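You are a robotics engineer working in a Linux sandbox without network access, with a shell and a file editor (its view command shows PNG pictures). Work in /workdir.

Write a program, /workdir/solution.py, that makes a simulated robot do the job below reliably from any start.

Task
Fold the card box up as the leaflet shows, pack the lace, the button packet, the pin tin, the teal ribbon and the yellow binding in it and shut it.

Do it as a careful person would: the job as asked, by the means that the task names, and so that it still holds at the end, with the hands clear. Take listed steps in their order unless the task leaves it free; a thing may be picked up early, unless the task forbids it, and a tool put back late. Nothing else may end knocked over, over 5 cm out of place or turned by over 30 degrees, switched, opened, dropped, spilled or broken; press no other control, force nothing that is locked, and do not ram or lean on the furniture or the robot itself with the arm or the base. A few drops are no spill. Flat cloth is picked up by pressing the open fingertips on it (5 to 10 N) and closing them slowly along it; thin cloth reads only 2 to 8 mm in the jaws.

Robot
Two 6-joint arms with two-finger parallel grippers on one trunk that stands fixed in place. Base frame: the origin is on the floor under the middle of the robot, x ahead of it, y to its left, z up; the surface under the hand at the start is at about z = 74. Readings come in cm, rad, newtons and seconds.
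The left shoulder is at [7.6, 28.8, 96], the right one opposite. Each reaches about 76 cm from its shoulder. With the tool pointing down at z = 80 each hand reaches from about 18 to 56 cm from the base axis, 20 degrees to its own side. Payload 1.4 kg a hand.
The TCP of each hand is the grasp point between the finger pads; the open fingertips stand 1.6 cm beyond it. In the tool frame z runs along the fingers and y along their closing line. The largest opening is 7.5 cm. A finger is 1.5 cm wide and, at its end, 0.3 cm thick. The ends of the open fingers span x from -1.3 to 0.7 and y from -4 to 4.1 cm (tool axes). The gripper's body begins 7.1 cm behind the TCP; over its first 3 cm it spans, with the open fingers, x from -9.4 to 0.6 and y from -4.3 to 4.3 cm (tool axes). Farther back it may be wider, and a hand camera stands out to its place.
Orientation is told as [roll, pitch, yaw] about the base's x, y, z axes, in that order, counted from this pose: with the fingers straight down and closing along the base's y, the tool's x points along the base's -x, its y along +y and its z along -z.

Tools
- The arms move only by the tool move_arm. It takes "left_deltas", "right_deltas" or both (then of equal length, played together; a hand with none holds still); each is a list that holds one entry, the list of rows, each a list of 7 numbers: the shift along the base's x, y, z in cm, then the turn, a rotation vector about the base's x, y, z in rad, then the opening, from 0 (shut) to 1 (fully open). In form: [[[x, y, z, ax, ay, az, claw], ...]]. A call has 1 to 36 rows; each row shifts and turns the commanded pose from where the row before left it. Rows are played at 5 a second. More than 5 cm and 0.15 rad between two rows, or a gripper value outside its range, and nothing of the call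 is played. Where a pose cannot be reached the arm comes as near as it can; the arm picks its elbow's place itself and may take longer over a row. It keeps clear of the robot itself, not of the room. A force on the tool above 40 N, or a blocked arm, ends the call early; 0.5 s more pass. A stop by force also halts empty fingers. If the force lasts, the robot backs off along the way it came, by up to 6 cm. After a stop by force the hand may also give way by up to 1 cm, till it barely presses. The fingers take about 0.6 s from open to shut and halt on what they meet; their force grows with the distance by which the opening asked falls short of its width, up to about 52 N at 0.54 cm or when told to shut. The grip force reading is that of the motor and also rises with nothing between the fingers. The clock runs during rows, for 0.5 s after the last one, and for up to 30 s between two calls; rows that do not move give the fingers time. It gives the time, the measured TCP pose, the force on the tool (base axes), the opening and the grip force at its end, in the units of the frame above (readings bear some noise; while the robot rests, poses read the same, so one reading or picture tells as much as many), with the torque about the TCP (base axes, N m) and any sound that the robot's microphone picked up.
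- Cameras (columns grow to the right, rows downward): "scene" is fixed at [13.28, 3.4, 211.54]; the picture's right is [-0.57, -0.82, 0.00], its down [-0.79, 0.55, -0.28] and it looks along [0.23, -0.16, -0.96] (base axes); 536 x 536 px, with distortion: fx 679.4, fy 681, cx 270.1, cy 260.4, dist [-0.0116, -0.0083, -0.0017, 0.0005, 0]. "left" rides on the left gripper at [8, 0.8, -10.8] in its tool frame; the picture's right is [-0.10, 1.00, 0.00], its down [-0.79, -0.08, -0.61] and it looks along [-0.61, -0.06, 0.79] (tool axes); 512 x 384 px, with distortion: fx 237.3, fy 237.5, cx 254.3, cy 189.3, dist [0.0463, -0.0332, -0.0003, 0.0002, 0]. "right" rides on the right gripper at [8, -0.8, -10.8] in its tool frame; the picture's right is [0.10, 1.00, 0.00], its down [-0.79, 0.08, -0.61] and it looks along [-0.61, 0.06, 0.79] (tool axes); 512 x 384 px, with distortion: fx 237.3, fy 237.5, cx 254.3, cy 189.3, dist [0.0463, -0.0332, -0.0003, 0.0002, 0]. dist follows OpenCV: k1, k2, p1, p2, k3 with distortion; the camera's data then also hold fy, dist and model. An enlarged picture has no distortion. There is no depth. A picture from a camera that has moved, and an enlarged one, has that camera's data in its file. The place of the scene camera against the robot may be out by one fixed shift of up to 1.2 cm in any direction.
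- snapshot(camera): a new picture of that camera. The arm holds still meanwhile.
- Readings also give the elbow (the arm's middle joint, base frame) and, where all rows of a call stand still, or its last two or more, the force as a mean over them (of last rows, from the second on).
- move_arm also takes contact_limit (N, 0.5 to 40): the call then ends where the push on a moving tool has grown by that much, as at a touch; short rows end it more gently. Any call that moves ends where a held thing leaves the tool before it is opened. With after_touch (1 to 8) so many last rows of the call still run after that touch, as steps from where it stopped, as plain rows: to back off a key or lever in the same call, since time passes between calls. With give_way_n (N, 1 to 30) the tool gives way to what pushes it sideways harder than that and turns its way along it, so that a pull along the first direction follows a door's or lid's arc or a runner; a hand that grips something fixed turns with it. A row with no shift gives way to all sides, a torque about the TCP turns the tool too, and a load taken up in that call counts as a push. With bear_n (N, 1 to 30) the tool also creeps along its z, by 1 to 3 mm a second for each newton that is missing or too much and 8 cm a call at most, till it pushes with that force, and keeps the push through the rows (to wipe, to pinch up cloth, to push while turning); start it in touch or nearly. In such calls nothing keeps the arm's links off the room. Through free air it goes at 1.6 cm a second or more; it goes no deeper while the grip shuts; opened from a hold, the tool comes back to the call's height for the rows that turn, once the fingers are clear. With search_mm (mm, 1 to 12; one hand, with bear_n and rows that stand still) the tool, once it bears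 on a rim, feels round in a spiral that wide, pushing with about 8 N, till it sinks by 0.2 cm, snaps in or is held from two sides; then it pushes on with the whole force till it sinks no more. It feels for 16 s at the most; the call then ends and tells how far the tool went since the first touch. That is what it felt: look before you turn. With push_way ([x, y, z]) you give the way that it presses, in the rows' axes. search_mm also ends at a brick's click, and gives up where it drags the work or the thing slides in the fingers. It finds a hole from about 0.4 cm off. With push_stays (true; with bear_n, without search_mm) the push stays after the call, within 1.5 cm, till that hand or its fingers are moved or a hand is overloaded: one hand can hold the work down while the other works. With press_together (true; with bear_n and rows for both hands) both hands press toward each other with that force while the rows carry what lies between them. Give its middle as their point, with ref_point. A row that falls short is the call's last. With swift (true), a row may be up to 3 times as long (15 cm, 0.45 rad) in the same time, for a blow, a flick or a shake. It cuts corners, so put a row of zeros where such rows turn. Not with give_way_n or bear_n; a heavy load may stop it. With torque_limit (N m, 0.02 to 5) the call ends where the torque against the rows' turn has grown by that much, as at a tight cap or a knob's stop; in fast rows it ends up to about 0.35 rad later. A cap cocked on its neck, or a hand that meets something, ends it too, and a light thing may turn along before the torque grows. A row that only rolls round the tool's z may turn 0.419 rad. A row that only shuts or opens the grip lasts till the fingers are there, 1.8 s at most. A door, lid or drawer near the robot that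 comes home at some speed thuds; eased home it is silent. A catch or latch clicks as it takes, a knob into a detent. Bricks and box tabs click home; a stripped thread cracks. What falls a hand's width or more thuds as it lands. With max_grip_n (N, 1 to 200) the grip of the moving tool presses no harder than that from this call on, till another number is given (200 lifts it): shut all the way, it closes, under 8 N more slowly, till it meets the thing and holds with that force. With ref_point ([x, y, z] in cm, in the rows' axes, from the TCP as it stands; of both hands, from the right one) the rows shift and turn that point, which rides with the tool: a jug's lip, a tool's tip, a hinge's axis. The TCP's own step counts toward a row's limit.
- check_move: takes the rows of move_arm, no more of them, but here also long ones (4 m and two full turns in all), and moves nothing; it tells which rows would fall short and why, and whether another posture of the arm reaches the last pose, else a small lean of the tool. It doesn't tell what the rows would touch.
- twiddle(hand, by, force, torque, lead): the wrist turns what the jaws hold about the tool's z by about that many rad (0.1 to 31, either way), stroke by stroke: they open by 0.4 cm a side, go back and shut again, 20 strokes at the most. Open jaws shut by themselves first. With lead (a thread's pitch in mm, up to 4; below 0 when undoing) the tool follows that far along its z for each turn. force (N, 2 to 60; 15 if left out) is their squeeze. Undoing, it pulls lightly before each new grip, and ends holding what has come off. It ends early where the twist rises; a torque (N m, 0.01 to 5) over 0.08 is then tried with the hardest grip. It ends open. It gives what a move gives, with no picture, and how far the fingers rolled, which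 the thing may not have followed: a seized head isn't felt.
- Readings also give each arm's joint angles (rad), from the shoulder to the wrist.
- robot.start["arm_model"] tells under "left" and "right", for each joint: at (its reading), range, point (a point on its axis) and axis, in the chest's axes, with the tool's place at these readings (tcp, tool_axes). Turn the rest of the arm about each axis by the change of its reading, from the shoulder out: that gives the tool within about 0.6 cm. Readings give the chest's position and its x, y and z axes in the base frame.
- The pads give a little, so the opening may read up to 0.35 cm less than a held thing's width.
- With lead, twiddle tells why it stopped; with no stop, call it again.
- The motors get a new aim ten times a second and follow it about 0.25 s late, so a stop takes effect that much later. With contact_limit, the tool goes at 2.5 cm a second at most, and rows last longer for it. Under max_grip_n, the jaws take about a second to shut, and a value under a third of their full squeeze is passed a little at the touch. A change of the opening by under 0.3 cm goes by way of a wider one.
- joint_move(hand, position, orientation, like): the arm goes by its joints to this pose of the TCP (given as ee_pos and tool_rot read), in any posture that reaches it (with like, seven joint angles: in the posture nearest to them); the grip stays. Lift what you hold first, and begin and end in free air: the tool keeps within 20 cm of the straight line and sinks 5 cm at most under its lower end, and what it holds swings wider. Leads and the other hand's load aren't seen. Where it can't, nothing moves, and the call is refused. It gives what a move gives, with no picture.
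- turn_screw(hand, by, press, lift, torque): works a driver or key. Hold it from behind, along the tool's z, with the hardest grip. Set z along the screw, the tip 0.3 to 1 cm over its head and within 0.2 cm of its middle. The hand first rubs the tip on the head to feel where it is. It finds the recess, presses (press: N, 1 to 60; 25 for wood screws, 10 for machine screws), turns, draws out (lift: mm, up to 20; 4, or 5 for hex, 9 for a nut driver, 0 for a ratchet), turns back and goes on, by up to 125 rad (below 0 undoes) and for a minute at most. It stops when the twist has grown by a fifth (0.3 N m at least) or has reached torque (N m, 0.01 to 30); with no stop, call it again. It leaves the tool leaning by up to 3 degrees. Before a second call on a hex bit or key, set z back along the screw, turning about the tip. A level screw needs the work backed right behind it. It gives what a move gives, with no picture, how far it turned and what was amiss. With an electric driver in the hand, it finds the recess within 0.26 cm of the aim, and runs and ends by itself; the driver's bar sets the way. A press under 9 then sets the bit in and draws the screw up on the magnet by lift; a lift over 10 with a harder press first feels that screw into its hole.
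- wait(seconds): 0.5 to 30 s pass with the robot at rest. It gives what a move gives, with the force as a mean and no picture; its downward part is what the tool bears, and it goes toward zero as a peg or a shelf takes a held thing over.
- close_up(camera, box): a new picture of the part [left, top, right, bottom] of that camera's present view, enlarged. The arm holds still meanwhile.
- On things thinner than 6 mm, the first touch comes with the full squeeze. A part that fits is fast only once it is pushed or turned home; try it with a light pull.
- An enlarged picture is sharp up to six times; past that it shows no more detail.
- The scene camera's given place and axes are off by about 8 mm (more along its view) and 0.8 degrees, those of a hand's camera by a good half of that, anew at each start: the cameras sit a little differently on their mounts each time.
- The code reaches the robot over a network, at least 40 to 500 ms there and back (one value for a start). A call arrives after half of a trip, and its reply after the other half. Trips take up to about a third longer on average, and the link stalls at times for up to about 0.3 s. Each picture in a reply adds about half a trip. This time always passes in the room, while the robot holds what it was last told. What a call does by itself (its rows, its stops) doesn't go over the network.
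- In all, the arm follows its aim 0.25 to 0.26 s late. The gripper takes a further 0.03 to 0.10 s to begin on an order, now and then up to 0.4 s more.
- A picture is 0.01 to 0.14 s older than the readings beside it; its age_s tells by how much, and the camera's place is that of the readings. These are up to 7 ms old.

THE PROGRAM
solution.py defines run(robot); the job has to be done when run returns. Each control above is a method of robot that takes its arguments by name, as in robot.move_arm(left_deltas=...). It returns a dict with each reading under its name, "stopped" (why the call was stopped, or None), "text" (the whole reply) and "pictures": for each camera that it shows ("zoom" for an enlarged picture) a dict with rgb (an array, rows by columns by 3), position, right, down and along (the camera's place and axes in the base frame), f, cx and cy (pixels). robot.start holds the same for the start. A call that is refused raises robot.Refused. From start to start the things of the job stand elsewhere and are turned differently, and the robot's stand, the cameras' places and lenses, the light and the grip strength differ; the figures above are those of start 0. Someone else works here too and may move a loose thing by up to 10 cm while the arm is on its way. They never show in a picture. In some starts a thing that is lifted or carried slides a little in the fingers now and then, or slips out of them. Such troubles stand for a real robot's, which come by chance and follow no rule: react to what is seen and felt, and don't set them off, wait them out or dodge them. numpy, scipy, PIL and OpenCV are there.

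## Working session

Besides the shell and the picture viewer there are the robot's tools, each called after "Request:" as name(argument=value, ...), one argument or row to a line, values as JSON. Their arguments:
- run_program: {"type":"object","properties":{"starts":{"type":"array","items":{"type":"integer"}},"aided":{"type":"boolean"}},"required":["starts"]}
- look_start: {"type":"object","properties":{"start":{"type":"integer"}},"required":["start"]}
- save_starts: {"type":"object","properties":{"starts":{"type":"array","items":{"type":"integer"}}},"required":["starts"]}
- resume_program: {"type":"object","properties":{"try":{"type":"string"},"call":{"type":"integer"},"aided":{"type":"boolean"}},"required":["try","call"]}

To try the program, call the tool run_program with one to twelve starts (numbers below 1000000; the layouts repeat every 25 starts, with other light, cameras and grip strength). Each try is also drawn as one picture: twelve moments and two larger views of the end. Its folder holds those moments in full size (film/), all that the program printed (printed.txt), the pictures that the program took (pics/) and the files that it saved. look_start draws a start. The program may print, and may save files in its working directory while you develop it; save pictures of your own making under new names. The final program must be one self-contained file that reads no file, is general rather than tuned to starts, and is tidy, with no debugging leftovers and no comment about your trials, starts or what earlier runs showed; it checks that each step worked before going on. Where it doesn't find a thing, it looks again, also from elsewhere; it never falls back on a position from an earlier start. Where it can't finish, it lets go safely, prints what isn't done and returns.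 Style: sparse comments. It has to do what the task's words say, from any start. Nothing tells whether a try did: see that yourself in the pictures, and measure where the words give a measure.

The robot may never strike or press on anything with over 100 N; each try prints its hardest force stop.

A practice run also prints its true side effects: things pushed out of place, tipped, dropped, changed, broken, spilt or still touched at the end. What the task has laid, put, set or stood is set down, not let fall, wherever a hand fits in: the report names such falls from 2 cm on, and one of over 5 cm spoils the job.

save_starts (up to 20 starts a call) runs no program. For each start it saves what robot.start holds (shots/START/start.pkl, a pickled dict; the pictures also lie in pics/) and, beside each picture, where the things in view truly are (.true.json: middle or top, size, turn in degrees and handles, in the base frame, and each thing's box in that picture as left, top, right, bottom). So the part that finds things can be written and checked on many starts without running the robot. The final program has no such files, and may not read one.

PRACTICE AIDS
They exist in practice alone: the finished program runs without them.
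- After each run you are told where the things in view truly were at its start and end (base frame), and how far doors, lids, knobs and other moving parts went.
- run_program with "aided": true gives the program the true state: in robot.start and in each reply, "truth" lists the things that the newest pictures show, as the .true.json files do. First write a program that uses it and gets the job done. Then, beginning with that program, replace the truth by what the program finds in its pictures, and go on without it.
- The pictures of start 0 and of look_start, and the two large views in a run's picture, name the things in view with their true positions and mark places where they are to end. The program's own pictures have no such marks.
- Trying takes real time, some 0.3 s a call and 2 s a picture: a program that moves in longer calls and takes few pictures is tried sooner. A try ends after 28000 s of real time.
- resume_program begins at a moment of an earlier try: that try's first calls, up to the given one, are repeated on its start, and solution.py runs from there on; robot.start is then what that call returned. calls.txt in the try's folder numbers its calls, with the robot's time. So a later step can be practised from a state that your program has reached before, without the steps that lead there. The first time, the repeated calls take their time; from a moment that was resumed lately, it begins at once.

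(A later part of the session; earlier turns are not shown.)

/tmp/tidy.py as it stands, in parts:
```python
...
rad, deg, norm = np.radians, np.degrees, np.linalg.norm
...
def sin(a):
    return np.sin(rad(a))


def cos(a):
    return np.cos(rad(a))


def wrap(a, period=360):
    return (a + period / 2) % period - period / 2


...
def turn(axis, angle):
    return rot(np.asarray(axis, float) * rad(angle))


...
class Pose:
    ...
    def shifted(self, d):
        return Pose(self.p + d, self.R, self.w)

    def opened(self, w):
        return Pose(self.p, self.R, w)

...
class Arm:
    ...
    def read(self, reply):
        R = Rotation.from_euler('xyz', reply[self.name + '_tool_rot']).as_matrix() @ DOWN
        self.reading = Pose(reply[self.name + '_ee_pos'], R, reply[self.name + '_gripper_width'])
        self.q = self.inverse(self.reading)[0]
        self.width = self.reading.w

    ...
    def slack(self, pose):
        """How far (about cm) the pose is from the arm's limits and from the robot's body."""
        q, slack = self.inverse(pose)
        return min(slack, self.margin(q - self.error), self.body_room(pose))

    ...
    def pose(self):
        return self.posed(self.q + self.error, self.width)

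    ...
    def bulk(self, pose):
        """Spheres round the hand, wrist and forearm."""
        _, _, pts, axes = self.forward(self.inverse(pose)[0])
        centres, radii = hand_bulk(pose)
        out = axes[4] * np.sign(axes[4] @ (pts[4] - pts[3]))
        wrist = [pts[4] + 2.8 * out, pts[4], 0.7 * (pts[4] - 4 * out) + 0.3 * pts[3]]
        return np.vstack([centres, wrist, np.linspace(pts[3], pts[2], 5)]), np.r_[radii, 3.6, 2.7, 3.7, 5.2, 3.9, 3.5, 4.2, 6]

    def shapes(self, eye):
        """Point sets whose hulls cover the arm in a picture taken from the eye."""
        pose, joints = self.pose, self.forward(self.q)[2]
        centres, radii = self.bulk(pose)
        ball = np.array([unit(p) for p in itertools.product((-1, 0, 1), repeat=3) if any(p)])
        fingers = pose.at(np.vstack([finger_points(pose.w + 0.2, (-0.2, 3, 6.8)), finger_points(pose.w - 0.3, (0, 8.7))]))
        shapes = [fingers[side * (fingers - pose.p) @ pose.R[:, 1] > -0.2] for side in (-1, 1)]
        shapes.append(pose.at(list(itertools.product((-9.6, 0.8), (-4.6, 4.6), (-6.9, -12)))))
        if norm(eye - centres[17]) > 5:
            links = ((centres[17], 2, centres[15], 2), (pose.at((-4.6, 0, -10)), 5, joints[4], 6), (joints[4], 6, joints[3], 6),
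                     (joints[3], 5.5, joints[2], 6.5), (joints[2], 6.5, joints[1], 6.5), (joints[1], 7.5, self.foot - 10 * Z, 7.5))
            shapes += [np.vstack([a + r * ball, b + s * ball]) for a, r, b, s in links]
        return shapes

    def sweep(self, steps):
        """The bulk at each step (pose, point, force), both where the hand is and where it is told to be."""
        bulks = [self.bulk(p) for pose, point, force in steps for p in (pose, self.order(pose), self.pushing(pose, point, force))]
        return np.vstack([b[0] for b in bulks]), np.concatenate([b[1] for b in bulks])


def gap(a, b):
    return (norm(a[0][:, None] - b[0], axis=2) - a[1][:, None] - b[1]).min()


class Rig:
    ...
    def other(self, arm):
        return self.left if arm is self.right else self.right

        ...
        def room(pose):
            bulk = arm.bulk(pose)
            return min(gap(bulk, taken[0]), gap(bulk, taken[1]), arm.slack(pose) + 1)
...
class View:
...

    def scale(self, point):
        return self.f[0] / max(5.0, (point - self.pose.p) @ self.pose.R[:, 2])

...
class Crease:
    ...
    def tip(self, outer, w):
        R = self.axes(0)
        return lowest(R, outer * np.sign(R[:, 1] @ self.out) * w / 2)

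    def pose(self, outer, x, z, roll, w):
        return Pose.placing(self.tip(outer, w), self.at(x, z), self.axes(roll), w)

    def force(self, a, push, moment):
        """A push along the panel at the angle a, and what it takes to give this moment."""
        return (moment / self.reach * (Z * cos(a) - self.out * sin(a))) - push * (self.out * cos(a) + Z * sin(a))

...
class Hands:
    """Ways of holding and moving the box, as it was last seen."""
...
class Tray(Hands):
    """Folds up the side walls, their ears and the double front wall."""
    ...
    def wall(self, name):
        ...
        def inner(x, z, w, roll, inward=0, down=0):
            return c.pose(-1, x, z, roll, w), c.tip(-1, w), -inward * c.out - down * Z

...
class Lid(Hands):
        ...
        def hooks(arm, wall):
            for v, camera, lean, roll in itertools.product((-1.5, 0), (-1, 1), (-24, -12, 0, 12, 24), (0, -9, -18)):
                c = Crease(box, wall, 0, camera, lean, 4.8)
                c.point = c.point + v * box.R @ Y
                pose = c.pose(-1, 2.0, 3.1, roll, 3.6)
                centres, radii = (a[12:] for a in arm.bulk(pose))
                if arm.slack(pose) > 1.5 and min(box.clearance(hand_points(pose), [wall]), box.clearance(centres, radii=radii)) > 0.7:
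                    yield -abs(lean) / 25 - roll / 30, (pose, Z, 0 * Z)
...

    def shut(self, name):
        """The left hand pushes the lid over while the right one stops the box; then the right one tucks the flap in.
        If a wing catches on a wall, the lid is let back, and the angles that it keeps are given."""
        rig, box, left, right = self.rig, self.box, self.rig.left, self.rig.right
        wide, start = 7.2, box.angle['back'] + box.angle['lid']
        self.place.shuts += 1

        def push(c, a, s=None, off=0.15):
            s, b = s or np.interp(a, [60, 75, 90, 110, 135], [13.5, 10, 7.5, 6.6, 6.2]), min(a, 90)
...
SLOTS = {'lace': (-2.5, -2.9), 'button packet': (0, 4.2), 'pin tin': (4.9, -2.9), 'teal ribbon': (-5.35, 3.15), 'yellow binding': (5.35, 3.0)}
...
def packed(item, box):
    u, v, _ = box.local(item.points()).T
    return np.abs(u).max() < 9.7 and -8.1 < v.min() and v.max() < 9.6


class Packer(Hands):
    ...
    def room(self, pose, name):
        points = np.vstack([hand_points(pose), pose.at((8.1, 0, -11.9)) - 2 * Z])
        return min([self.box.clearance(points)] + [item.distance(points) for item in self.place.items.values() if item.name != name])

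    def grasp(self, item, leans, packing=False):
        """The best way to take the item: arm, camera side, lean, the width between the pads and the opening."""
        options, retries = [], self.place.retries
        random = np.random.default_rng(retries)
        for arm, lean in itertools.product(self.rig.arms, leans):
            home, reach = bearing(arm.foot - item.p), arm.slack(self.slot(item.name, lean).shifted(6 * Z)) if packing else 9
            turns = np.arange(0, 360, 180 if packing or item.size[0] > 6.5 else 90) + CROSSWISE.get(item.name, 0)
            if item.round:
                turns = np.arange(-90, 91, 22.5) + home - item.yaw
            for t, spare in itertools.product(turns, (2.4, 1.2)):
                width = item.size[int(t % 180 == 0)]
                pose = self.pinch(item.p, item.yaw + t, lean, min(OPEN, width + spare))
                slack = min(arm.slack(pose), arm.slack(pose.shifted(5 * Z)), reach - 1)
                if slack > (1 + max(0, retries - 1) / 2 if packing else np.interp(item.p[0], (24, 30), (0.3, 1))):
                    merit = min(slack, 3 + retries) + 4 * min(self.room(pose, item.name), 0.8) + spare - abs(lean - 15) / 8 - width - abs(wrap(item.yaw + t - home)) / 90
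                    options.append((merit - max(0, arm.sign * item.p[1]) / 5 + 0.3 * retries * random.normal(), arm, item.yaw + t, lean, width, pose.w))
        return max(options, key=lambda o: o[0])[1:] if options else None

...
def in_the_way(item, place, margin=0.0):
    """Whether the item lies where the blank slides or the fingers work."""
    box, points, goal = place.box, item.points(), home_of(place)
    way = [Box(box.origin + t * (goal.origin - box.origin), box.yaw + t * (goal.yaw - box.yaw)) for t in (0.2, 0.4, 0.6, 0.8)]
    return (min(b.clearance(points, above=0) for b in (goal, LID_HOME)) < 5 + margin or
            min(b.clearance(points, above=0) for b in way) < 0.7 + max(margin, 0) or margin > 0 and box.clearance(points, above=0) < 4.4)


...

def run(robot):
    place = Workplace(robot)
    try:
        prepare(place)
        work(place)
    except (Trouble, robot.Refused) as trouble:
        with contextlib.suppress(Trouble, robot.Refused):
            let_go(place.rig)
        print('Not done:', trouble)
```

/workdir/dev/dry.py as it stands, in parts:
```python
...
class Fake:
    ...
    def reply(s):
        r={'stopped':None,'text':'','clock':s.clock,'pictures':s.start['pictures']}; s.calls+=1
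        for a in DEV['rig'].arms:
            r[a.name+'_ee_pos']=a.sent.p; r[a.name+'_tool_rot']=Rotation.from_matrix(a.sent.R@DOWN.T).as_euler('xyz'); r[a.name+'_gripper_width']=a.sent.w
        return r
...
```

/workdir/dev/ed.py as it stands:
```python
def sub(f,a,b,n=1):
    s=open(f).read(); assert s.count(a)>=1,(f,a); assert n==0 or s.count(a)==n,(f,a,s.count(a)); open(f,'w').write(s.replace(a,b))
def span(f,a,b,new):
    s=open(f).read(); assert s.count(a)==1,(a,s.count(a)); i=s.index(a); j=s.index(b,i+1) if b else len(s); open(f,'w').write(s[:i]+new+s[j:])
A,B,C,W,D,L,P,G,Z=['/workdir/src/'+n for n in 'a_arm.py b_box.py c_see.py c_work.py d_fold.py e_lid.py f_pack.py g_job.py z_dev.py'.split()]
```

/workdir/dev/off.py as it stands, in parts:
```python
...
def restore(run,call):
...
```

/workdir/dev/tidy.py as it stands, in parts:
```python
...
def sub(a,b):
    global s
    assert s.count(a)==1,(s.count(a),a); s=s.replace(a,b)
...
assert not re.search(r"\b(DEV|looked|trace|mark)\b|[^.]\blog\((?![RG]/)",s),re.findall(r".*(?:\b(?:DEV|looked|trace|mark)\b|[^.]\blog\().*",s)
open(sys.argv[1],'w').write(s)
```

```bash
cd /workdir; cat > /tmp/e1.py <<'EOF'
import sys; sys.path.insert(0,'dev')
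from ed import *
sub(G,'''def run(robot):''','''def undone(place):
    folded = place.tabs >= 2
    unpacked = [name for name in SLOTS if not (folded and name in place.items and packed(place.items[name], place.box))]
    return ['fold up the box'] * (not folded) + ['pack the ' + name for name in unpacked] + ['shut the lid']


def run(robot):''')
sub(G,'''    except (Trouble, robot.Refused) as trouble:''','''    except (Trouble, ValueError, robot.Refused) as trouble:''')
sub(G,'''print('Not done:', trouble)''','''print('Not done: %s (%s)' % (', '.join(undone(place)), trouble))''')
EOF
python3 /tmp/e1.py; python3 dev/tidy.py /tmp/tidy.py; cat > dev/unused.py <<'EOF'
import ast,re,sys
s=open(sys.argv[1]).read(); T=ast.parse(s)
loads={n.id for n in ast.walk(T) if isinstance(n,ast.Name) and isinstance(n.ctx,ast.Load)}|{n.attr for n in ast.walk(T) if isinstance(n,ast.Attribute) and isinstance(n.ctx,ast.Load)}
for n in ast.walk(T):
    if isinstance(n,(ast.FunctionDef,ast.ClassDef)) and n.name not in loads and not n.name.startswith('__'): print('unused def',n.name)
    if isinstance(n,ast.Attribute) and isinstance(n.ctx,ast.Store) and n.attr not in loads: print('unused attr',n.attr,n.lineno)
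    if isinstance(n,ast.Import):
        for a in n.names:
            if (a.asname or a.name) not in loads: print('unused import',a.name)
    if isinstance(n,ast.FunctionDef):
        L={m.id for m in ast.walk(n) if isinstance(m,ast.Name) and isinstance(m.ctx,ast.Load)}
        St={m.id for m in ast.walk(n) if isinstance(m,ast.Name) and isinstance(m.ctx,ast.Store)}|{a.arg for a in n.args.args}
        u=St-L-{'_','self'}
        if u: print(n.name,n.lineno,u)
for n in T.body:
    if isinstance(n,ast.Assign):
        for m in ast.walk(n.targets[0]):
            if isinstance(m,ast.Name) and m.id not in loads: print('unused global',m.id)
import builtins
defined={n.name for n in ast.walk(T) if isinstance(n,(ast.FunctionDef,ast.ClassDef,ast.ExceptHandler))}|{n.id for n in ast.walk(T) if isinstance(n,ast.Name) and isinstance(n.ctx,ast.Store)}|{n.arg for n in ast.walk(T) if isinstance(n,ast.arg)}|{(a.asname or a.name) for n in ast.walk(T) if isinstance(n,(ast.Import,ast.ImportFrom)) for a in n.names}|set(dir(builtins))
print('undefined',{n.id for n in ast.walk(T) if isinstance(n,ast.Name)}-defined)
EOF
python3 dev/unused.py /tmp/tidy.py; awk 'length>150{print length": "$0}' /tmp/tidy.py; grep -n "#" /tmp/tidy.py | cut -c1-60 | wc -l; sed -n '/^class Eyes/,/^LID_FLAPS/p' /tmp/tidy.py | sed -n '45,$p'
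```

```text
unused def run
shapes 235 {'radii'}
shut 1605 {'name'}
undefined set()
164:             here, read = arm.reading.opened(arm.sent.w), {key: list(map(float, self.reply[arm.name + '_' + key])) for key in ('ee_pos', 'tool_rot', 'joint angles')}
163:         return self.free * {'lace': (self.shade < 0.66) & (np.hypot(a, b) < 0.25) & (a + b > 0.02), 'button packet': (a < -0.17) & (b < -0.2), 'pin tin': a > 0.65,
160:                             'teal ribbon': (a < -0.4) & (b > -0.15), 'yellow binding': (b > np.clip(0.38 + 2 * a, 0.55, 0.95)) & (np.abs(a - 0.15) < 0.3)}[name]
164:                 options.append((min(slack, 5) / 5 + min(gap(bulk, taken) if taken else 8, 8) - 8 * blocked - crowding - distance / 20 - abs(steep - 52) / 25, pose))
167:                 holds[holder] = [(m + min(holder.slack(step[0]), 4) / 2 + 0.2 * retries * random.normal(), step[0], holder.sweep([step])) for m, step in helps(holder)]
153:             poses = [c.pose(1, x, z, -5, 3.5) for x, z in ((-1.6 - 4.8 * max(0.25, cos(self.box.angle[name])), 3.4), (0.1, 3.4), (-0.9, 3.4), (-1.3, 7))]
153:             way = [inner(x, min(z, top), w, a)[0] for x, z, w, a in ((-8.6, 5.2, 4, -25), (-5.5, 6.6, 4, -25), (-2.5, 8.4, 4, -18), (-0.4, 9.1, 5, -10))]
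158:             roll = [outer(*step) for step in ((front + 8, OPEN, -35), (front / 2 + 48, 6, -38), (90, 4.8, -40), (92, 4.2, -40), (92, 3.8, -22), (92, 3.5, 0))]
167:         leaned = [Pose.placing(tip, vec(*held.at(tip)[:2], TABLE + z), turn(self.box.R @ Y, lean) @ held.R) for z, lean in ((0.7, 0), (1.2, 12), (1.2, 20), (1.2, 24))]
155:             return c.pose(1, -r * cos(a), max(0.5, r * sin(a)), np.interp(a, [40, 95, 120], [-50, -35, -30]), w), c.tip(1, w), c.force(a, 0, 25 * (a > 10))
154:         _, near, far = self.pair([(merit, rig.left, [step], step[0]) for merit, step in hooks(rig.left, 'near wall')], lambda arm: hooks(arm, 'far wall'))
166:         rig.play({arm: [arm.pushing(pose.shifted(1.7 * out), 1.6 * Z, force * out) for force in (0, 3.5, 7)] for arm, (pose, out) in hands.items()}, step=0.8, hold=2)
173:         rig.play({arm: [arm.order(pose.shifted(by * out - up * pose.R[:, 2])) for by, up in ((1.7, 0), (0.4, 0), (0.4, 6))] for arm, (pose, out) in hands.items()}, step=1.2)
153:             rig.send(left, [left.pushing(*push(c, a)) for a in (start + 5, 60, 75, 90, 105, 115, 125, 135, 145, 152) if a > start], step=1.5, swing=0.08)
157:         rig.play({left: [left.order(backstop.shifted(0.3 * c.out))] * 2, right: [right.order(here), right.order(here.shifted(-4 * here.R[:, 2]))]}, step=1.0)
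169:                     merit = min(slack, 3 + retries) + 4 * min(self.room(pose, item.name), 0.8) + spare - abs(lean - 15) / 8 - width - abs(wrap(item.yaw + t - home)) / 90
152:                     options.append((merit - max(0, arm.sign * item.p[1]) / 5 + 0.3 * retries * random.normal(), arm, item.yaw + t, lean, width, pose.w))
154:                 if all(norm(other.p - p) > spacing for other in place.items.values() if other.name != item.name) and not in_the_way(there, place, margin):
167:             room = min([self.box.clearance(line, above=0) - 5, self.room(end, item.name) - 0.5, arm.slack(end)] + [norm(line - p, axis=1).min() - 7.5 for p in others])
8
            self.adjust()
        return bool(fit)

    def adjust(self):
        def take(x):
            self.rig.left.error, self.rig.right.error, *mounts = x[:30].reshape(5, 6)
            self.mounts, self.places = dict(zip(self.mounts, mounts)), [Box(p[:2], p[2]) for p in x[30:].reshape(-1, 3)]

        def residuals(x):
            take(x)
            out = [x[:30] / spread, [(arm.posed(q + arm.error, 0).at(point)[2] - TABLE - THICK) / 0.1 for arm, q, point in self.touches]]
            for source, place, R, pivot, seen_at, whiten in self.sightings:
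                pose, box = self.camera(*source), self.places[place]
                out.append(whiten @ np.r_[box.local(pose.at(seen_at)) - pivot, rotvec(box.R.T @ pose.R @ R.T)])
            return np.concatenate([*out, (x - start)[30:] / 10])
        spread = np.r_[[0.03, 0.03, 0.03, 0.06, 0.06, 0.06] * 2, np.repeat((2, 0.03, 0.6, 0.012, 0.6, 0.012), 3)]
        start = np.r_[self.rig.left.error, self.rig.right.error, np.ravel([*self.mounts.values()]),
                      np.ravel([(*box.origin[:2], box.yaw) for box in self.places])]
        take(solve(residuals, start, 4)[0])


LID_FLAPS = ('near wing', 'far wing', 'flap')
```

```bash
cd /workdir; cat > /tmp/e1.py <<'EOF'
import sys; sys.path.insert(0,'dev')
from ed import *
sub(A,'''            here, read = arm.reading.opened(arm.sent.w), {key: list(map(float, self.reply[arm.name + '_' + key])) for key in ('ee_pos', 'tool_rot', 'joint angles')}
''','''            here = arm.reading.opened(arm.sent.w)
            read = {key: list(map(float, self.reply[arm.name + '_' + key])) for key in ('ee_pos', 'tool_rot', 'joint angles')}
''')
sub(A,'''        centres, radii = self.bulk(pose)
        ball =''','''        centres = self.bulk(pose)[0]
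        ball =''')
span(C,'''        return self.free * {'lace':''','''    def scale(self, point):''','''        return self.free * {'lace': (self.shade < 0.66) & (np.hypot(a, b) < 0.25) & (a + b > 0.02),
                            'button packet': (a < -0.17) & (b < -0.2),
                            'pin tin': a > 0.65,
                            'teal ribbon': (a < -0.4) & (b > -0.15),
                            'yellow binding': (b > np.clip(0.38 + 2 * a, 0.55, 0.95)) & (np.abs(a - 0.15) < 0.3)}[name]

''')
sub(W,'''                options.append((min(slack, 5) / 5 + min(gap(bulk, taken) if taken else 8, 8) - 8 * blocked - crowding - distance / 20 - abs(steep - 52) / 25, pose))
''','''                room = min(slack, 5) / 5 + min(gap(bulk, taken) if taken else 8, 8)
                options.append((room - 8 * blocked - crowding - distance / 20 - abs(steep - 52) / 25, pose))
''')
def br(f,a,b,ind):
    sub(f,a+' '+b,a+'\n'+' '*ind+b)
br(D,'''step[0], holder.sweep([step]))''','''for m, step in helps(holder)]''',33)
br(D,'''[c.pose(1, x, z, -5, 3.5)''','''for x, z in ((-1.6''',21)
br(D,'''way = [inner(x, min(z, top), w, a)[0]''','''for x, z, w, a in''',19)
br(D,'''(front / 2 + 48, 6, -38), (90, 4.8, -40),''','''(92, 4.2, -40), (92, 3.8, -22)''',45)
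br(D,'''turn(self.box.R @ Y, lean) @ held.R)''','''for z, lean in''',18)
sub(L,'''            return c.pose(1, -r * cos(a), max(0.5, r * sin(a)), np.interp(a, [40, 95, 120], [-50, -35, -30]), w), c.tip(1, w), c.force(a, 0, 25 * (a > 10))
''','''            pose = c.pose(1, -r * cos(a), max(0.5, r * sin(a)), np.interp(a, [40, 95, 120], [-50, -35, -30]), w)
            return pose, c.tip(1, w), c.force(a, 0, 25 * (a > 10))
''')
br(L,'''for merit, step in hooks(rig.left, 'near wall')],''','''lambda arm: hooks''',33)
br(L,'''for force in (0, 3.5, 7)]''','''for arm, (pose, out)''',18)
br(L,'''((1.7, 0), (0.4, 0), (0.4, 6))]''','''for arm, (pose, out)''',18)
br(L,'''125, 135, 145, 152) if a > start],''','''step=1.5''',21)
br(L,'''backstop.shifted(0.3 * c.out))] * 2,''','''right: [right.order''',18)
sub(L,'''    def shut(self, name):''','''    def shut(self, _):''')
span(P,'''                    merit = min(slack, 3 + retries)''','''        return max(options, key=lambda o: o[0])[1:] if options''','''                    merit = min(slack, 3 + retries) + 4 * min(self.room(pose, item.name), 0.8) + spare - width
                    merit -= abs(lean - 15) / 8 + abs(wrap(item.yaw + t - home)) / 90 + max(0, arm.sign * item.p[1]) / 5
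                    options.append((merit + 0.3 * retries * random.normal(), arm, item.yaw + t, lean, width, pose.w))
''')
sub(P,'''                if all(norm(other.p - p) > spacing for other in place.items.values() if other.name != item.name) and not in_the_way(there, place, margin):
''','''                apart = all(norm(other.p - p) > spacing for other in place.items.values() if other.name != item.name)
                if apart and not in_the_way(there, place, margin):
''')
br(P,'''arm.slack(end)] +''','''[norm(line - p''',23)
s=open('dev/tidy.py').read()
s=s.replace("open(sys.argv[1],'w').write(s)",'''s='"""Folds the card box up as the leaflet shows, packs the five items in it and shuts it. Lengths are in cm, angles in degrees."""\\n'+s\nopen(sys.argv[1],'w').write(s)''')
open('dev/tidy.py','w').write(s)
EOF
python3 /tmp/e1.py; python3 dev/tidy.py solution.py; python3 dev/unused.py solution.py; awk 'length>150' solution.py | wc -l; python3 -c "import solution"; grep -n "open(\|print(\|pickle\|truth" solution.py; cat > /tmp/t7.py <<'EOF'
import sys; sys.path.insert(0,'dev')
from off import *
class Stop(Exception): pass
def stop(*a,**k): raise Stop()
Hands.set_up=stop
for r in (0,1,2):
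    pl=restore('114_start98',339); pl.retries=r
    try: Tray(pl).wall('near wall')
    except Stop: pass
pl=restore('114_start92',794); print(undone(pl))
EOF
python3 /tmp/t7.py; cp solution.py /tmp/solution_116.py; cp -r src /tmp/src_116; sed -n '/^def prepare/,$p' solution.py | tail -62
```

```text
unused def run
undefined set()
0
2044:        print('Not done: %s (%s)' % (', '.join(undone(place)), trouble))
pair left [0, 1, 30, 4.8, 14] hold [ 2.6  -5.25  1.86] [-0.2   0.43 -0.88] room 2.9 merit 1.0
pair right [-5, 1, -20, 4.8, 14] hold [2.41 0.39 1.9 ] [-0.01 -0.47 -0.88] room 3.0 merit 0.9
pair left [0, 1, 30, 4.8, 14] hold [ 2.6  -5.25  1.86] [-0.2   0.43 -0.88] room 2.9 merit -1.7
['pack the lace', 'pack the button packet', 'pack the pin tin', 'pack the teal ribbon', 'pack the yellow binding', 'shut the lid']
    if a['back'] + a['lid'] > 173:
        return None
    if a['back'] < 22 and max(a[name] for name in LID_FLAPS) < 36:
        for ear in EARS[:2]:
            if a[ear] < (85, 78, -99)[tries['fold_ear', ear]]:
                return tray.fold_ear, ear, {ear: 88}, []
        return lid.raise_back, 'back', {'back': 37, 'lid': 4}, []
    if a['back'] + a['lid'] < 140:
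        for name, least, rest in (('near wing', 72, 84), ('far wing', 72, 84), ('flap', 36, 55)):
            if a[name] < least:
                return lid.fold_flap if name == 'flap' else lid.fold_wing, name, {name: rest}, []
        place.find_items(SLOTS)
        for name in SLOTS:
            if name not in place.items:
                raise Trouble('the %s is not found' % name)
            if not packed(place.items[name], box):
                return Packer(place).pack, name, {}, []
        if tries['spread_walls', 'walls'] <= tries['shut', 'lid']:
            return lid.spread_walls, 'walls', {}, []
    return lid.shut, 'lid', {'back': 88, 'lid': 92, 'flap': 87, 'near wing': 88, 'far wing': 88}, []


def work(place):
    counts, stuck = collections.defaultdict(collections.Counter), False
    while step := next_step(place, tries := counts[sum(a > 28 for a in place.box.angle.values())]):
        method, subject, expected, loose = step
        box, goal = place.box, home_of(place)
        off = max(norm(box.origin - goal.origin) / 2.5, abs(box.yaw - goal.yaw) / 5.5)
        if off > (0.3 if stuck else 1) and box.angle['lid'] < 70 and tries['move', 'box'] < 4:
            method, subject, expected, loose = Packer(place).move, 'box', {}, []
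        key, stuck = (method.__name__, subject), False
        place.retries = tries[key]
        tries[key] += 1
        if tries[key] > (7 if subject in SLOTS else 4) and subject != 'box':
            raise Trouble('%s %s does not succeed' % key)
        try:
            if felt := method(subject):
                box.angle.update(felt)
                expected = {}
            if subject == 'box':
                place.box = Box(goal.origin, goal.yaw, box.angle)
        except Trouble:
            expected, loose, stuck = {}, [*expected, *loose], True
        let_go(place.rig)
        place.look(expected, loose)


def undone(place):
    folded = place.tabs >= 2
    unpacked = [name for name in SLOTS if not (folded and name in place.items and packed(place.items[name], place.box))]
    return ['fold up the box'] * (not folded) + ['pack the ' + name for name in unpacked] + ['shut the lid']


def run(robot):
    place = Workplace(robot)
    try:
        prepare(place)
        work(place)
    except (Trouble, ValueError, robot.Refused) as trouble:
        with contextlib.suppress(Trouble, robot.Refused):
            let_go(place.rig)
        print('Not done: %s (%s)' % (', '.join(undone(place)), trouble))
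```

Request:
run_program(
  starts=[117,123,101,104,106,107,108,109,110,111,112,113],
)

```text
start 117: the program ran to its end; ended at 1359 s after 748 calls; force stops 0; side effects: none; picture: runs/116_start117/film.png
truly, at the start (base frame, cm): card box middle [33.5, -6.4, 74.1], turned 29.0 degrees; lace middle [33.7, 31.6, 74.9], turned 45.0 degrees; card box inside top [33.4, -6.2, 74.3], turned 29.0 degrees; button packet middle [23.2, 41.3, 74.9], turned 172.0 degrees; pin tin middle [34.5, -43.2, 74.9], turned 170.0 degrees; teal ribbon middle [50.7, -29.8, 74.9], turned 164.0 degrees; yellow binding middle [28.6, -35.2, 74.9], turned 50.0 degrees; card box lid middle [23.6, 11.7, 74.1], turned to -0.0 degrees (shut 90.0, open 0.0); card box back wall middle [28.4, 2.9, 74.1], turned to -0.0 degrees (shut 90.0, open 0.0); card box right lid wing middle [32.7, 17.1, 74.1], turned to 0.0 degrees (shut 90.0, open 0.0); card box left lid wing middle [14.2, 6.9, 74.1], turned to 0.0 degrees (shut 90.0, open 0.0); card box left front ear middle [28.5, -21.3, 74.1], turned to -0.0 degrees (shut 90.0, open 0.0); card box right back ear middle [38.5, 8.4, 74.1], turned to 0.0 degrees (shut 90.0, open 0.0); card box left back ear middle [18.3, -2.7, 74.1], turned to 0.0 degrees (shut 90.0, open 0.0); card box lid flap middle [19.0, 20.2, 74.1], turned to 0.0 degrees (shut 90.0, open 0.0); card box inner wall middle [41.1, -20.4, 74.1], turned to -0.0 degrees (shut 90.0, open 0.0)
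truly, at the end (base frame, cm): card box middle [39.8, -8.5, 74.1], turned 12.0 degrees; lace middle [32.7, 44.3, 74.9], turned 30.0 degrees; card box inside top [39.7, -8.3, 74.3], turned 12.0 degrees; button packet middle [23.2, 41.3, 74.9], turned 172.0 degrees; pin tin middle [34.5, -43.2, 74.9], turned 170.0 degrees; yellow binding middle [28.6, -35.2, 74.9], turned 50.0 degrees; card box wall top middle [41.5, -16.1, 79.0], turned to 80.6 degrees (shut 90.0, open 0.0); card box front wall middle [41.5, -16.5, 76.6], turned to 89.5 degrees (shut 90.0, open 0.0); card box inner wall middle [41.4, -15.8, 76.7], turned to 98.4 degrees (shut 90.0, open 0.0); card box left side middle [30.8, -10.4, 76.6], turned to 89.3 degrees (shut 90.0, open 0.0); card box lid flap middle [34.4, 15.9, 87.3], turned to 53.4 degrees (shut 90.0, open 0.0); card box left back ear middle [31.8, -2.4, 76.6], turned to 93.1 degrees (shut 90.0, open 0.0); card box right side middle [48.8, -6.5, 76.6], turned to 88.7 degrees (shut 90.0, open 0.0); card box right back ear middle [44.5, 0.6, 76.6], turned to 90.0 degrees (shut 90.0, open 0.0); card box back wall middle [37.6, 1.4, 75.5], turned to 34.0 degrees (shut 90.0, open 0.0); card box left lid wing middle [27.4, 7.0, 82.8], turned to 86.6 degrees (shut 90.0, open 0.0)
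truly, parts that move: card box lid turns from 90 (shut) to 0 (open) degrees: -0 at the start, -14.4 to 20.2 on the way, -0.4 at the end; card box back wall turns from 90 (shut) to 0 (open) degrees: -0 at the start, -1.5 to 90.5 on the way, 34 at the end; card box right lid wing turns from 90 (shut) to 0 (open) degrees: 0 at the start, 0 to 160.3 on the way, 83.2 at the end; card box left lid wing turns from 90 (shut) to 0 (open) degrees: 0 at the start, 0 to 164.3 on the way, 86.6 at the end; card box left front ear turns from 90 (shut) to 0 (open) degrees: -0 at the start, -51.4 to 158.3 on the way, 89.6 at the end; card box right back ear turns from 90 (shut) to 0 (open) degrees: 0 at the start, -29.3 to 171.6 on the way, 90 at the end; card box left back ear turns from 90 (shut) to 0 (open) degrees: 0 at the start, -51.3 to 169 on the way, 93.1 at the end; card box lid flap turns from 90 (shut) to 0 (open) degrees: 0 at the start, -18.6 to 107.3 on the way, 53.4 at the end
Not done: pack the lace, pack the button packet, pack the pin tin, pack the teal ribbon, pack the yellow binding, shut the lid (pack lace does not succeed)

start 123: the program ran to its end; ended at 1731 s after 941 calls; force stops 0; side effects: none; picture: runs/116_start123/film.png
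truly, at the start (base frame, cm): card box middle [44.6, -18.8, 74.1], turned -16.0 degrees; lace middle [54.6, 22.9, 74.9], turned 94.0 degrees; card box inside top [44.6, -18.6, 74.3], turned -16.0 degrees; button packet middle [31.0, 7.5, 74.9], turned -7.0 degrees; pin tin middle [29.3, -43.6, 74.9], turned 85.0 degrees; teal ribbon middle [43.4, -42.1, 74.9], turned -106.0 degrees; yellow binding middle [38.5, -51.0, 74.9], turned 145.0 degrees; card box left back ear middle [36.4, -5.5, 74.1], turned to 0.0 degrees (shut 90.0, open 0.0); card box left front ear middle [30.5, -25.9, 74.1], turned to -0.0 degrees (shut 90.0, open 0.0); card box left side middle [33.5, -15.6, 74.1], turned to 0.0 degrees (shut 90.0, open 0.0); card box left lid wing middle [40.3, 4.3, 74.1], turned to 0.0 degrees (shut 90.0, open 0.0); card box inner wall middle [40.1, -34.2, 74.1], turned to 0.0 degrees (shut 90.0, open 0.0); card box wall top middle [40.9, -31.6, 74.1], turned to -0.0 degrees (shut 90.0, open 0.0); card box front wall middle [41.7, -29.0, 74.1], turned to -0.0 degrees (shut 90.0, open 0.0); card box back wall middle [47.5, -8.6, 74.1], turned to -0.0 degrees (shut 90.0, open 0.0); card box lid middle [50.3, 1.0, 74.1], turned to 0.0 degrees (shut 90.0, open 0.0)
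truly, at the end (base frame, cm): card box middle [39.6, -10.0, 74.1], turned 14.0 degrees; card box back wall middle [37.6, -2.0, 76.6], turned to 87.4 degrees (shut 90.0, open 0.0); card box left back ear middle [31.4, -4.0, 76.6], turned to 89.6 degrees (shut 90.0, open 0.0); card box lid middle [39.5, -9.3, 78.9], turned to 92.6 degrees (shut 90.0, open 0.0); card box left front ear middle [35.5, -19.1, 76.6], turned to 89.6 degrees (shut 90.0, open 0.0); card box wall top middle [41.6, -17.6, 79.0], turned to 80.5 degrees (shut 90.0, open 0.0); card box right lid wing middle [48.0, -7.4, 77.1], turned to 87.7 degrees (shut 90.0, open 0.0); card box left lid wing middle [31.0, -11.8, 77.1], turned to 87.7 degrees (shut 90.0, open 0.0); card box front wall middle [41.7, -17.9, 76.6], turned to 89.5 degrees (shut 90.0, open 0.0); card box inner wall middle [41.5, -17.2, 76.7], turned to 98.5 degrees (shut 90.0, open 0.0); card box lid flap middle [41.4, -16.8, 77.0], turned to 87.0 degrees (shut 90.0, open 0.0); card box right side middle [48.5, -7.7, 76.6], turned to 89.2 degrees (shut 90.0, open 0.0); card box left side middle [30.7, -12.3, 76.6], turned to 89.2 degrees (shut 90.0, open 0.0)
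truly, parts that move: card box left back ear turns from 90 (shut) to 0 (open) degrees: 0 at the start, -29.6 to 166 on the way, 89.6 at the end; card box left front ear turns from 90 (shut) to 0 (open) degrees: -0 at the start, -29.6 to 160.6 on the way, 89.6 at the end; card box left side turns from 90 (shut) to 0 (open) degrees: 0 at the start, 0 to 147.5 on the way, 89.2 at the end; card box left lid wing turns from 90 (shut) to 0 (open) degrees: 0 at the start, 0 to 166 on the way, 87.7 at the end; card box inner wall turns from 90 (shut) to 0 (open) degrees: 0 at the start, 0 to 110.5 on the way, 98.5 at the end; card box wall top turns from 90 (shut) to 0 (open) degrees: -0 at the start, -0 to 97.6 on the way, 80.5 at the end; card box front wall turns from 90 (shut) to 0 (open) degrees: -0 at the start, -0 to 91.3 on the way, 89.5 at the end; card box back wall turns from 90 (shut) to 0 (open) degrees: -0 at the start, -1.6 to 90.5 on the way, 87.4 at the end

start 101: the program ran to its end; ended at 2431 s after 1073 calls; force stops 0; side effects: none; picture: runs/116_start101/film.png
truly, at the start (base frame, cm): card box middle [49.5, -5.9, 74.1], turned -8.0 degrees; lace middle [39.0, 49.8, 74.9], turned -13.0 degrees; card box inside top [49.6, -5.7, 74.3], turned -8.0 degrees; button packet middle [41.6, 28.6, 74.9], turned -99.0 degrees; pin tin middle [66.6, -23.9, 74.9], turned 143.0 degrees; teal ribbon middle [57.2, -30.0, 74.9], turned 174.0 degrees; yellow binding middle [49.4, -39.3, 74.9], turned 135.0 degrees; card box left back ear middle [39.7, 6.2, 74.1], turned to 0.0 degrees (shut 90.0, open 0.0); card box left lid wing middle [42.2, 16.4, 74.1], turned to 0.0 degrees (shut 90.0, open 0.0); card box left side middle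 [38.1, -4.2, 74.1], turned to 0.0 degrees (shut 90.0, open 0.0); card box back wall middle [51.1, 4.6, 74.1], turned to -0.0 degrees (shut 90.0, open 0.0); card box lid middle [52.6, 14.5, 74.1], turned to 0.0 degrees (shut 90.0, open 0.0); card box left front ear middle [36.5, -14.8, 74.1], turned to -0.0 degrees (shut 90.0, open 0.0); card box lid flap middle [54.0, 24.0, 74.1], turned to 0.0 degrees (shut 90.0, open 0.0); card box front wall middle [48.0, -16.3, 74.1], turned to -0.0 degrees (shut 90.0, open 0.0); card box right back ear middle [62.5, 2.8, 74.1], turned to 0.0 degrees (shut 90.0, open 0.0)
truly, at the end (base frame, cm): card box middle [38.8, -9.2, 74.1], turned 13.0 degrees; card box wall top middle [40.6, -16.8, 79.0], turned to 80.6 degrees (shut 90.0, open 0.0); card box left front ear middle [34.5, -18.2, 76.6], turned to 89.6 degrees (shut 90.0, open 0.0); card box back wall middle [36.9, -1.1, 76.6], turned to 87.4 degrees (shut 90.0, open 0.0); card box lid flap middle [40.4, -16.0, 76.9], turned to 86.9 degrees (shut 90.0, open 0.0); card box front wall middle [40.7, -17.1, 76.6], turned to 89.5 degrees (shut 90.0, open 0.0); card box inner wall middle [40.5, -16.4, 76.7], turned to 98.5 degrees (shut 90.0, open 0.0); card box lid middle [38.7, -8.5, 78.9], turned to 92.8 degrees (shut 90.0, open 0.0); card box left lid wing middle [30.2, -10.8, 77.1], turned to 87.7 degrees (shut 90.0, open 0.0); card box left side middle [29.9, -11.2, 76.6], turned to 89.2 degrees (shut 90.0, open 0.0); card box right front ear middle [46.7, -15.4, 76.6], turned to 89.6 degrees (shut 90.0, open 0.0); card box right lid wing middle [47.3, -6.8, 77.1], turned to 87.7 degrees (shut 90.0, open 0.0); card box right side middle [47.8, -7.1, 76.6], turned to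 89.2 degrees (shut 90.0, open 0.0)
truly, parts that move: card box left back ear turns from 90 (shut) to 0 (open) degrees: 0 at the start, -28.4 to 164.8 on the way, 89.6 at the end; card box left lid wing turns from 90 (shut) to 0 (open) degrees: 0 at the start, 0 to 161.1 on the way, 87.7 at the end; card box left side turns from 90 (shut) to 0 (open) degrees: 0 at the start, -0.1 to 147.2 on the way, 89.2 at the end; card box back wall turns from 90 (shut) to 0 (open) degrees: -0 at the start, -1.6 to 90.6 on the way, 87.4 at the end; card box lid turns from 90 (shut) to 0 (open) degrees: 0 at the start, -12.7 to 92.8 on the way, 92.8 at the end; card box left front ear turns from 90 (shut) to 0 (open) degrees: -0 at the start, -28.5 to 157.6 on the way, 89.6 at the end; card box lid flap turns from 90 (shut) to 0 (open) degrees: 0 at the start, -18.3 to 111.6 on the way, 86.9 at the end; card box front wall turns from 90 (shut) to 0 (open) degrees: -0 at the start, -0 to 91.5 on the way, 89.5 at the end

start 104: the program ran to its end; ended at 1563 s after 886 calls; force stops 0; side effects: none; picture: runs/116_start104/film.png
truly, at the start (base frame, cm): card box middle [46.7, -8.4, 74.1], turned 17.0 degrees; lace middle [51.6, 32.5, 74.9], turned 127.0 degrees; card box inside top [46.6, -8.2, 74.3], turned 17.0 degrees; button packet middle [42.1, 35.6, 74.9], turned 114.0 degrees; pin tin middle [68.8, -36.8, 74.9], turned -69.0 degrees; teal ribbon middle [41.1, -42.4, 74.9], turned -158.0 degrees; yellow binding middle [51.6, -38.7, 74.9], turned -140.0 degrees; card box left lid wing middle [30.4, 8.5, 74.1], turned to 0.0 degrees (shut 90.0, open 0.0); card box left front ear middle [38.8, -22.0, 74.1], turned to -0.0 degrees (shut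 90.0, open 0.0); card box lid middle [40.6, 11.3, 74.1], turned to 0.0 degrees (shut 90.0, open 0.0); card box left back ear middle [32.5, -1.7, 74.1], turned to 0.0 degrees (shut 90.0, open 0.0); card box lid flap middle [37.8, 20.5, 74.1], turned to 0.0 degrees (shut 90.0, open 0.0); card box back wall middle [43.6, 1.7, 74.1], turned to -0.0 degrees (shut 90.0, open 0.0); card box inner wall middle [51.4, -23.7, 74.1], turned to 0.0 degrees (shut 90.0, open 0.0); card box wall top middle [50.6, -21.1, 74.1], turned to -0.0 degrees (shut 90.0, open 0.0); card box front wall middle [49.8, -18.5, 74.1], turned to -0.0 degrees (shut 90.0, open 0.0)
truly, at the end (base frame, cm): card box middle [38.6, -9.4, 74.1], turned 11.0 degrees; card box inside top [38.6, -9.2, 74.3], turned 11.0 degrees; card box wall top middle [40.1, -17.1, 79.0], turned to 80.8 degrees (shut 90.0, open 0.0); card box left front ear middle [33.9, -18.2, 76.6], turned to 89.6 degrees (shut 90.0, open 0.0); card box lid flap middle [39.9, -16.3, 77.1], turned to 87.2 degrees (shut 90.0, open 0.0); card box front wall middle [40.1, -17.4, 76.6], turned to 89.5 degrees (shut 90.0, open 0.0); card box inner wall middle [40.0, -16.7, 76.7], turned to 98.2 degrees (shut 90.0, open 0.0); card box lid middle [38.5, -8.7, 79.0], turned to 92.4 degrees (shut 90.0, open 0.0); card box left lid wing middle [29.9, -10.6, 77.1], turned to 87.7 degrees (shut 90.0, open 0.0); card box left side middle [29.6, -11.0, 76.6], turned to 89.2 degrees (shut 90.0, open 0.0); card box back wall middle [37.1, -1.2, 76.6], turned to 87.3 degrees (shut 90.0, open 0.0); card box left back ear middle [30.8, -2.8, 76.6], turned to 89.5 degrees (shut 90.0, open 0.0); card box right lid wing middle [47.2, -7.4, 77.1], turned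 to 87.7 degrees (shut 90.0, open 0.0); card box right side middle [47.7, -7.7, 76.6], turned to 89.2 degrees (shut 90.0, open 0.0)
truly, parts that move: card box left lid wing turns from 90 (shut) to 0 (open) degrees: 0 at the start, 0 to 164.8 on the way, 87.7 at the end; card box left front ear turns from 90 (shut) to 0 (open) degrees: -0 at the start, -17.8 to 156.9 on the way, 89.6 at the end; card box lid turns from 90 (shut) to 0 (open) degrees: 0 at the start, -11.8 to 92.4 on the way, 92.4 at the end; card box left back ear turns from 90 (shut) to 0 (open) degrees: 0 at the start, -4.4 to 165.8 on the way, 89.5 at the end; card box lid flap turns from 90 (shut) to 0 (open) degrees: 0 at the start, -19.3 to 112 on the way, 87.2 at the end; card box back wall turns from 90 (shut) to 0 (open) degrees: -0 at the start, -1.4 to 90.5 on the way, 87.3 at the end; card box inner wall turns from 90 (shut) to 0 (open) degrees: 0 at the start, 0 to 110.6 on the way, 98.2 at the end; card box wall top turns from 90 (shut) to 0 (open) degrees: -0 at the start, -0 to 98.4 on the way, 80.8 at the end

start 106: the program ran to its end; ended at 1393 s after 715 calls; force stops 0; side effects: none; picture: runs/116_start106/film.png
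truly, at the start (base frame, cm): card box middle [49.2, -11.8, 74.1], turned 12.0 degrees; lace middle [51.3, 34.4, 74.9], turned -86.0 degrees; card box inside top [49.1, -11.7, 74.3], turned 12.0 degrees; button packet middle [71.0, 32.6, 74.9], turned -90.0 degrees; pin tin middle [39.0, -35.6, 74.9], turned 112.0 degrees; teal ribbon middle [61.4, -42.0, 74.9], turned 150.0 degrees; yellow binding middle [65.0, -32.3, 74.9], turned -24.0 degrees; card box left front ear middle [40.1, -24.7, 74.1], turned to -0.0 degrees (shut 90.0, open 0.0); card box left side middle [37.9, -14.2, 74.1], turned to 0.0 degrees (shut 90.0, open 0.0); card box front wall middle [51.4, -22.2, 74.1], turned to -0.0 degrees (shut 90.0, open 0.0); card box left back ear middle [35.7, -3.9, 74.1], turned to 0.0 degrees (shut 90.0, open 0.0); card box wall top middle [51.9, -24.9, 74.1], turned to -0.0 degrees (shut 90.0, open 0.0); card box inner wall middle [52.5, -27.5, 74.1], turned to 0.0 degrees (shut 90.0, open 0.0); card box back wall middle [47.0, -1.5, 74.1], turned to -0.0 degrees (shut 90.0, open 0.0); card box lid flap middle [42.9, 17.7, 74.1], turned to 0.0 degrees (shut 90.0, open 0.0); card box left lid wing middle [34.5, 6.5, 74.1], turned to 0.0 degrees (shut 90.0, open 0.0)
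truly, at the end (base frame, cm): card box middle [39.5, -8.4, 74.1], turned -3.0 degrees; lace middle [51.3, 34.4, 74.9], turned -86.0 degrees; card box inside top [39.5, -8.2, 74.3], turned -3.0 degrees; button packet middle [71.0, 32.6, 74.9], turned -90.0 degrees; teal ribbon middle [61.4, -42.0, 74.9], turned 150.0 degrees; yellow binding middle [65.0, -32.3, 74.9], turned -24.0 degrees; card box inner wall middle [39.1, -17.3, 80.3], turned to 30.1 degrees (shut 90.0, open 0.0); card box wall top middle [39.0, -19.2, 78.4], turned to 53.9 degrees (shut 90.0, open 0.0); card box left front ear middle [32.1, -16.3, 77.2], turned to 81.1 degrees (shut 90.0, open 0.0); card box front wall middle [39.0, -17.9, 76.1], turned to 54.9 degrees (shut 90.0, open 0.0); card box lid flap middle [41.0, 21.8, 74.2], turned to 0.1 degrees (shut 90.0, open 0.0); card box right front ear middle [45.6, -16.8, 76.8], turned to 84.0 degrees (shut 90.0, open 0.0); card box lid middle [40.5, 12.2, 74.2], turned to -0.6 degrees (shut 90.0, open 0.0); card box left lid wing middle [30.0, 13.0, 74.2], turned to 0.2 degrees (shut 90.0, open 0.0); card box left side middle [29.7, -7.9, 76.5], turned to 74.2 degrees (shut 90.0, open 0.0); card box right lid wing middle [51.0, 12.0, 74.2], turned to 0.9 degrees (shut 90.0, open 0.0)
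truly, parts that move: card box left front ear turns from 90 (shut) to 0 (open) degrees: -0 at the start, -3.6 to 155 on the way, 81.1 at the end; card box left side turns from 90 (shut) to 0 (open) degrees: 0 at the start, -0.8 to 136.4 on the way, 74.2 at the end; card box front wall turns from 90 (shut) to 0 (open) degrees: -0 at the start, -0 to 97 on the way, 54.9 at the end; card box left back ear turns from 90 (shut) to 0 (open) degrees: 0 at the start, -3.6 to 153.6 on the way, 81.2 at the end; card box wall top turns from 90 (shut) to 0 (open) degrees: -0 at the start, -0 to 95.5 on the way, 53.9 at the end; card box inner wall turns from 90 (shut) to 0 (open) degrees: 0 at the start, 0 to 56 on the way, 30.1 at the end; card box back wall turns from 90 (shut) to 0 (open) degrees: -0 at the start, -1.4 to 15.9 on the way, 0.5 at the end; card box lid flap turns from 90 (shut) to 0 (open) degrees: 0 at the start, 0 to 0.2 on the way, 0.1 at the end
Not done: fold up the box, pack the lace, pack the button packet, pack the pin tin, pack the teal ribbon, pack the yellow binding, shut the lid (roll_front front does not succeed)

start 107: the program ran to its end; ended at 1823 s after 820 calls; force stops 0; side effects: none; picture: runs/116_start107/film.png
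truly, at the start (base frame, cm): card box middle [44.5, -1.4, 74.1], turned 3.0 degrees; lace middle [42.0, 43.9, 74.9], turned -100.0 degrees; card box inside top [44.5, -1.2, 74.3], turned 3.0 degrees; button packet middle [52.6, 52.4, 74.9], turned -169.0 degrees; pin tin middle [37.3, -42.2, 74.9], turned 109.0 degrees; teal ribbon middle [30.4, -30.1, 74.9], turned -52.0 degrees; yellow binding middle [58.0, -27.4, 74.9], turned 116.0 degrees; card box left lid wing middle [32.8, 18.9, 74.1], turned to 0.0 degrees (shut 90.0, open 0.0); card box left front ear middle [33.7, -12.8, 74.1], turned to -0.0 degrees (shut 90.0, open 0.0); card box lid middle [43.3, 19.2, 74.1], turned to 0.0 degrees (shut 90.0, open 0.0); card box left side middle [33.0, -2.1, 74.1], turned to 0.0 degrees (shut 90.0, open 0.0); card box left back ear middle [32.4, 8.4, 74.1], turned to 0.0 degrees (shut 90.0, open 0.0); card box back wall middle [43.9, 9.2, 74.1], turned to -0.0 degrees (shut 90.0, open 0.0); card box lid flap middle [42.7, 28.8, 74.1], turned to 0.0 degrees (shut 90.0, open 0.0); card box front wall middle [45.2, -12.0, 74.1], turned to -0.0 degrees (shut 90.0, open 0.0); card box wall top middle [45.3, -14.7, 74.1], turned to -0.0 degrees (shut 90.0, open 0.0)
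truly, at the end (base frame, cm): card box middle [38.7, -9.3, 74.1], turned 7.0 degrees; card box wall top middle [39.7, -17.1, 79.0], turned to 81.4 degrees (shut 90.0, open 0.0); card box left front ear middle [33.5, -17.9, 76.6], turned to 89.6 degrees (shut 90.0, open 0.0); card box lid flap middle [39.6, -16.3, 77.1], turned to 87.2 degrees (shut 90.0, open 0.0); card box front wall middle [39.8, -17.5, 76.6], turned to 89.5 degrees (shut 90.0, open 0.0); card box inner wall middle [39.7, -16.7, 76.7], turned to 97.6 degrees (shut 90.0, open 0.0); card box left lid wing middle [29.9, -10.1, 77.1], turned to 87.7 degrees (shut 90.0, open 0.0); card box lid middle [38.6, -8.6, 79.0], turned to 92.4 degrees (shut 90.0, open 0.0); card box left side middle [29.6, -10.5, 76.6], turned to 89.2 degrees (shut 90.0, open 0.0); card box back wall middle [37.6, -1.1, 76.6], turned to 87.3 degrees (shut 90.0, open 0.0); card box left back ear middle [31.2, -2.4, 76.6], turned to 89.6 degrees (shut 90.0, open 0.0); card box right back ear middle [44.1, -0.7, 76.6], turned to 89.6 degrees (shut 90.0, open 0.0); card box right lid wing middle [47.3, -7.8, 77.1], turned to 87.7 degrees (shut 90.0, open 0.0); card box right side middle [47.8, -8.1, 76.6], turned to 89.2 degrees (shut 90.0, open 0.0)
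truly, parts that move: card box left lid wing turns from 90 (shut) to 0 (open) degrees: 0 at the start, 0 to 165.7 on the way, 87.7 at the end; card box left front ear turns from 90 (shut) to 0 (open) degrees: -0 at the start, -42.3 to 161.6 on the way, 89.6 at the end; card box lid turns from 90 (shut) to 0 (open) degrees: 0 at the start, -2.1 to 92.4 on the way, 92.4 at the end; card box left side turns from 90 (shut) to 0 (open) degrees: 0 at the start, 0 to 151.4 on the way, 89.2 at the end; card box left back ear turns from 90 (shut) to 0 (open) degrees: 0 at the start, -46 to 162.6 on the way, 89.6 at the end; card box back wall turns from 90 (shut) to 0 (open) degrees: -0 at the start, -1.4 to 90.6 on the way, 87.3 at the end; card box lid flap turns from 90 (shut) to 0 (open) degrees: 0 at the start, -19 to 110.4 on the way, 87.2 at the end; card box front wall turns from 90 (shut) to 0 (open) degrees: -0 at the start, -0 to 90.6 on the way, 89.5 at the end

start 108: the program ran to its end; ended at 1749 s after 884 calls; force stops 0; side effects: none; picture: runs/116_start108/film.png
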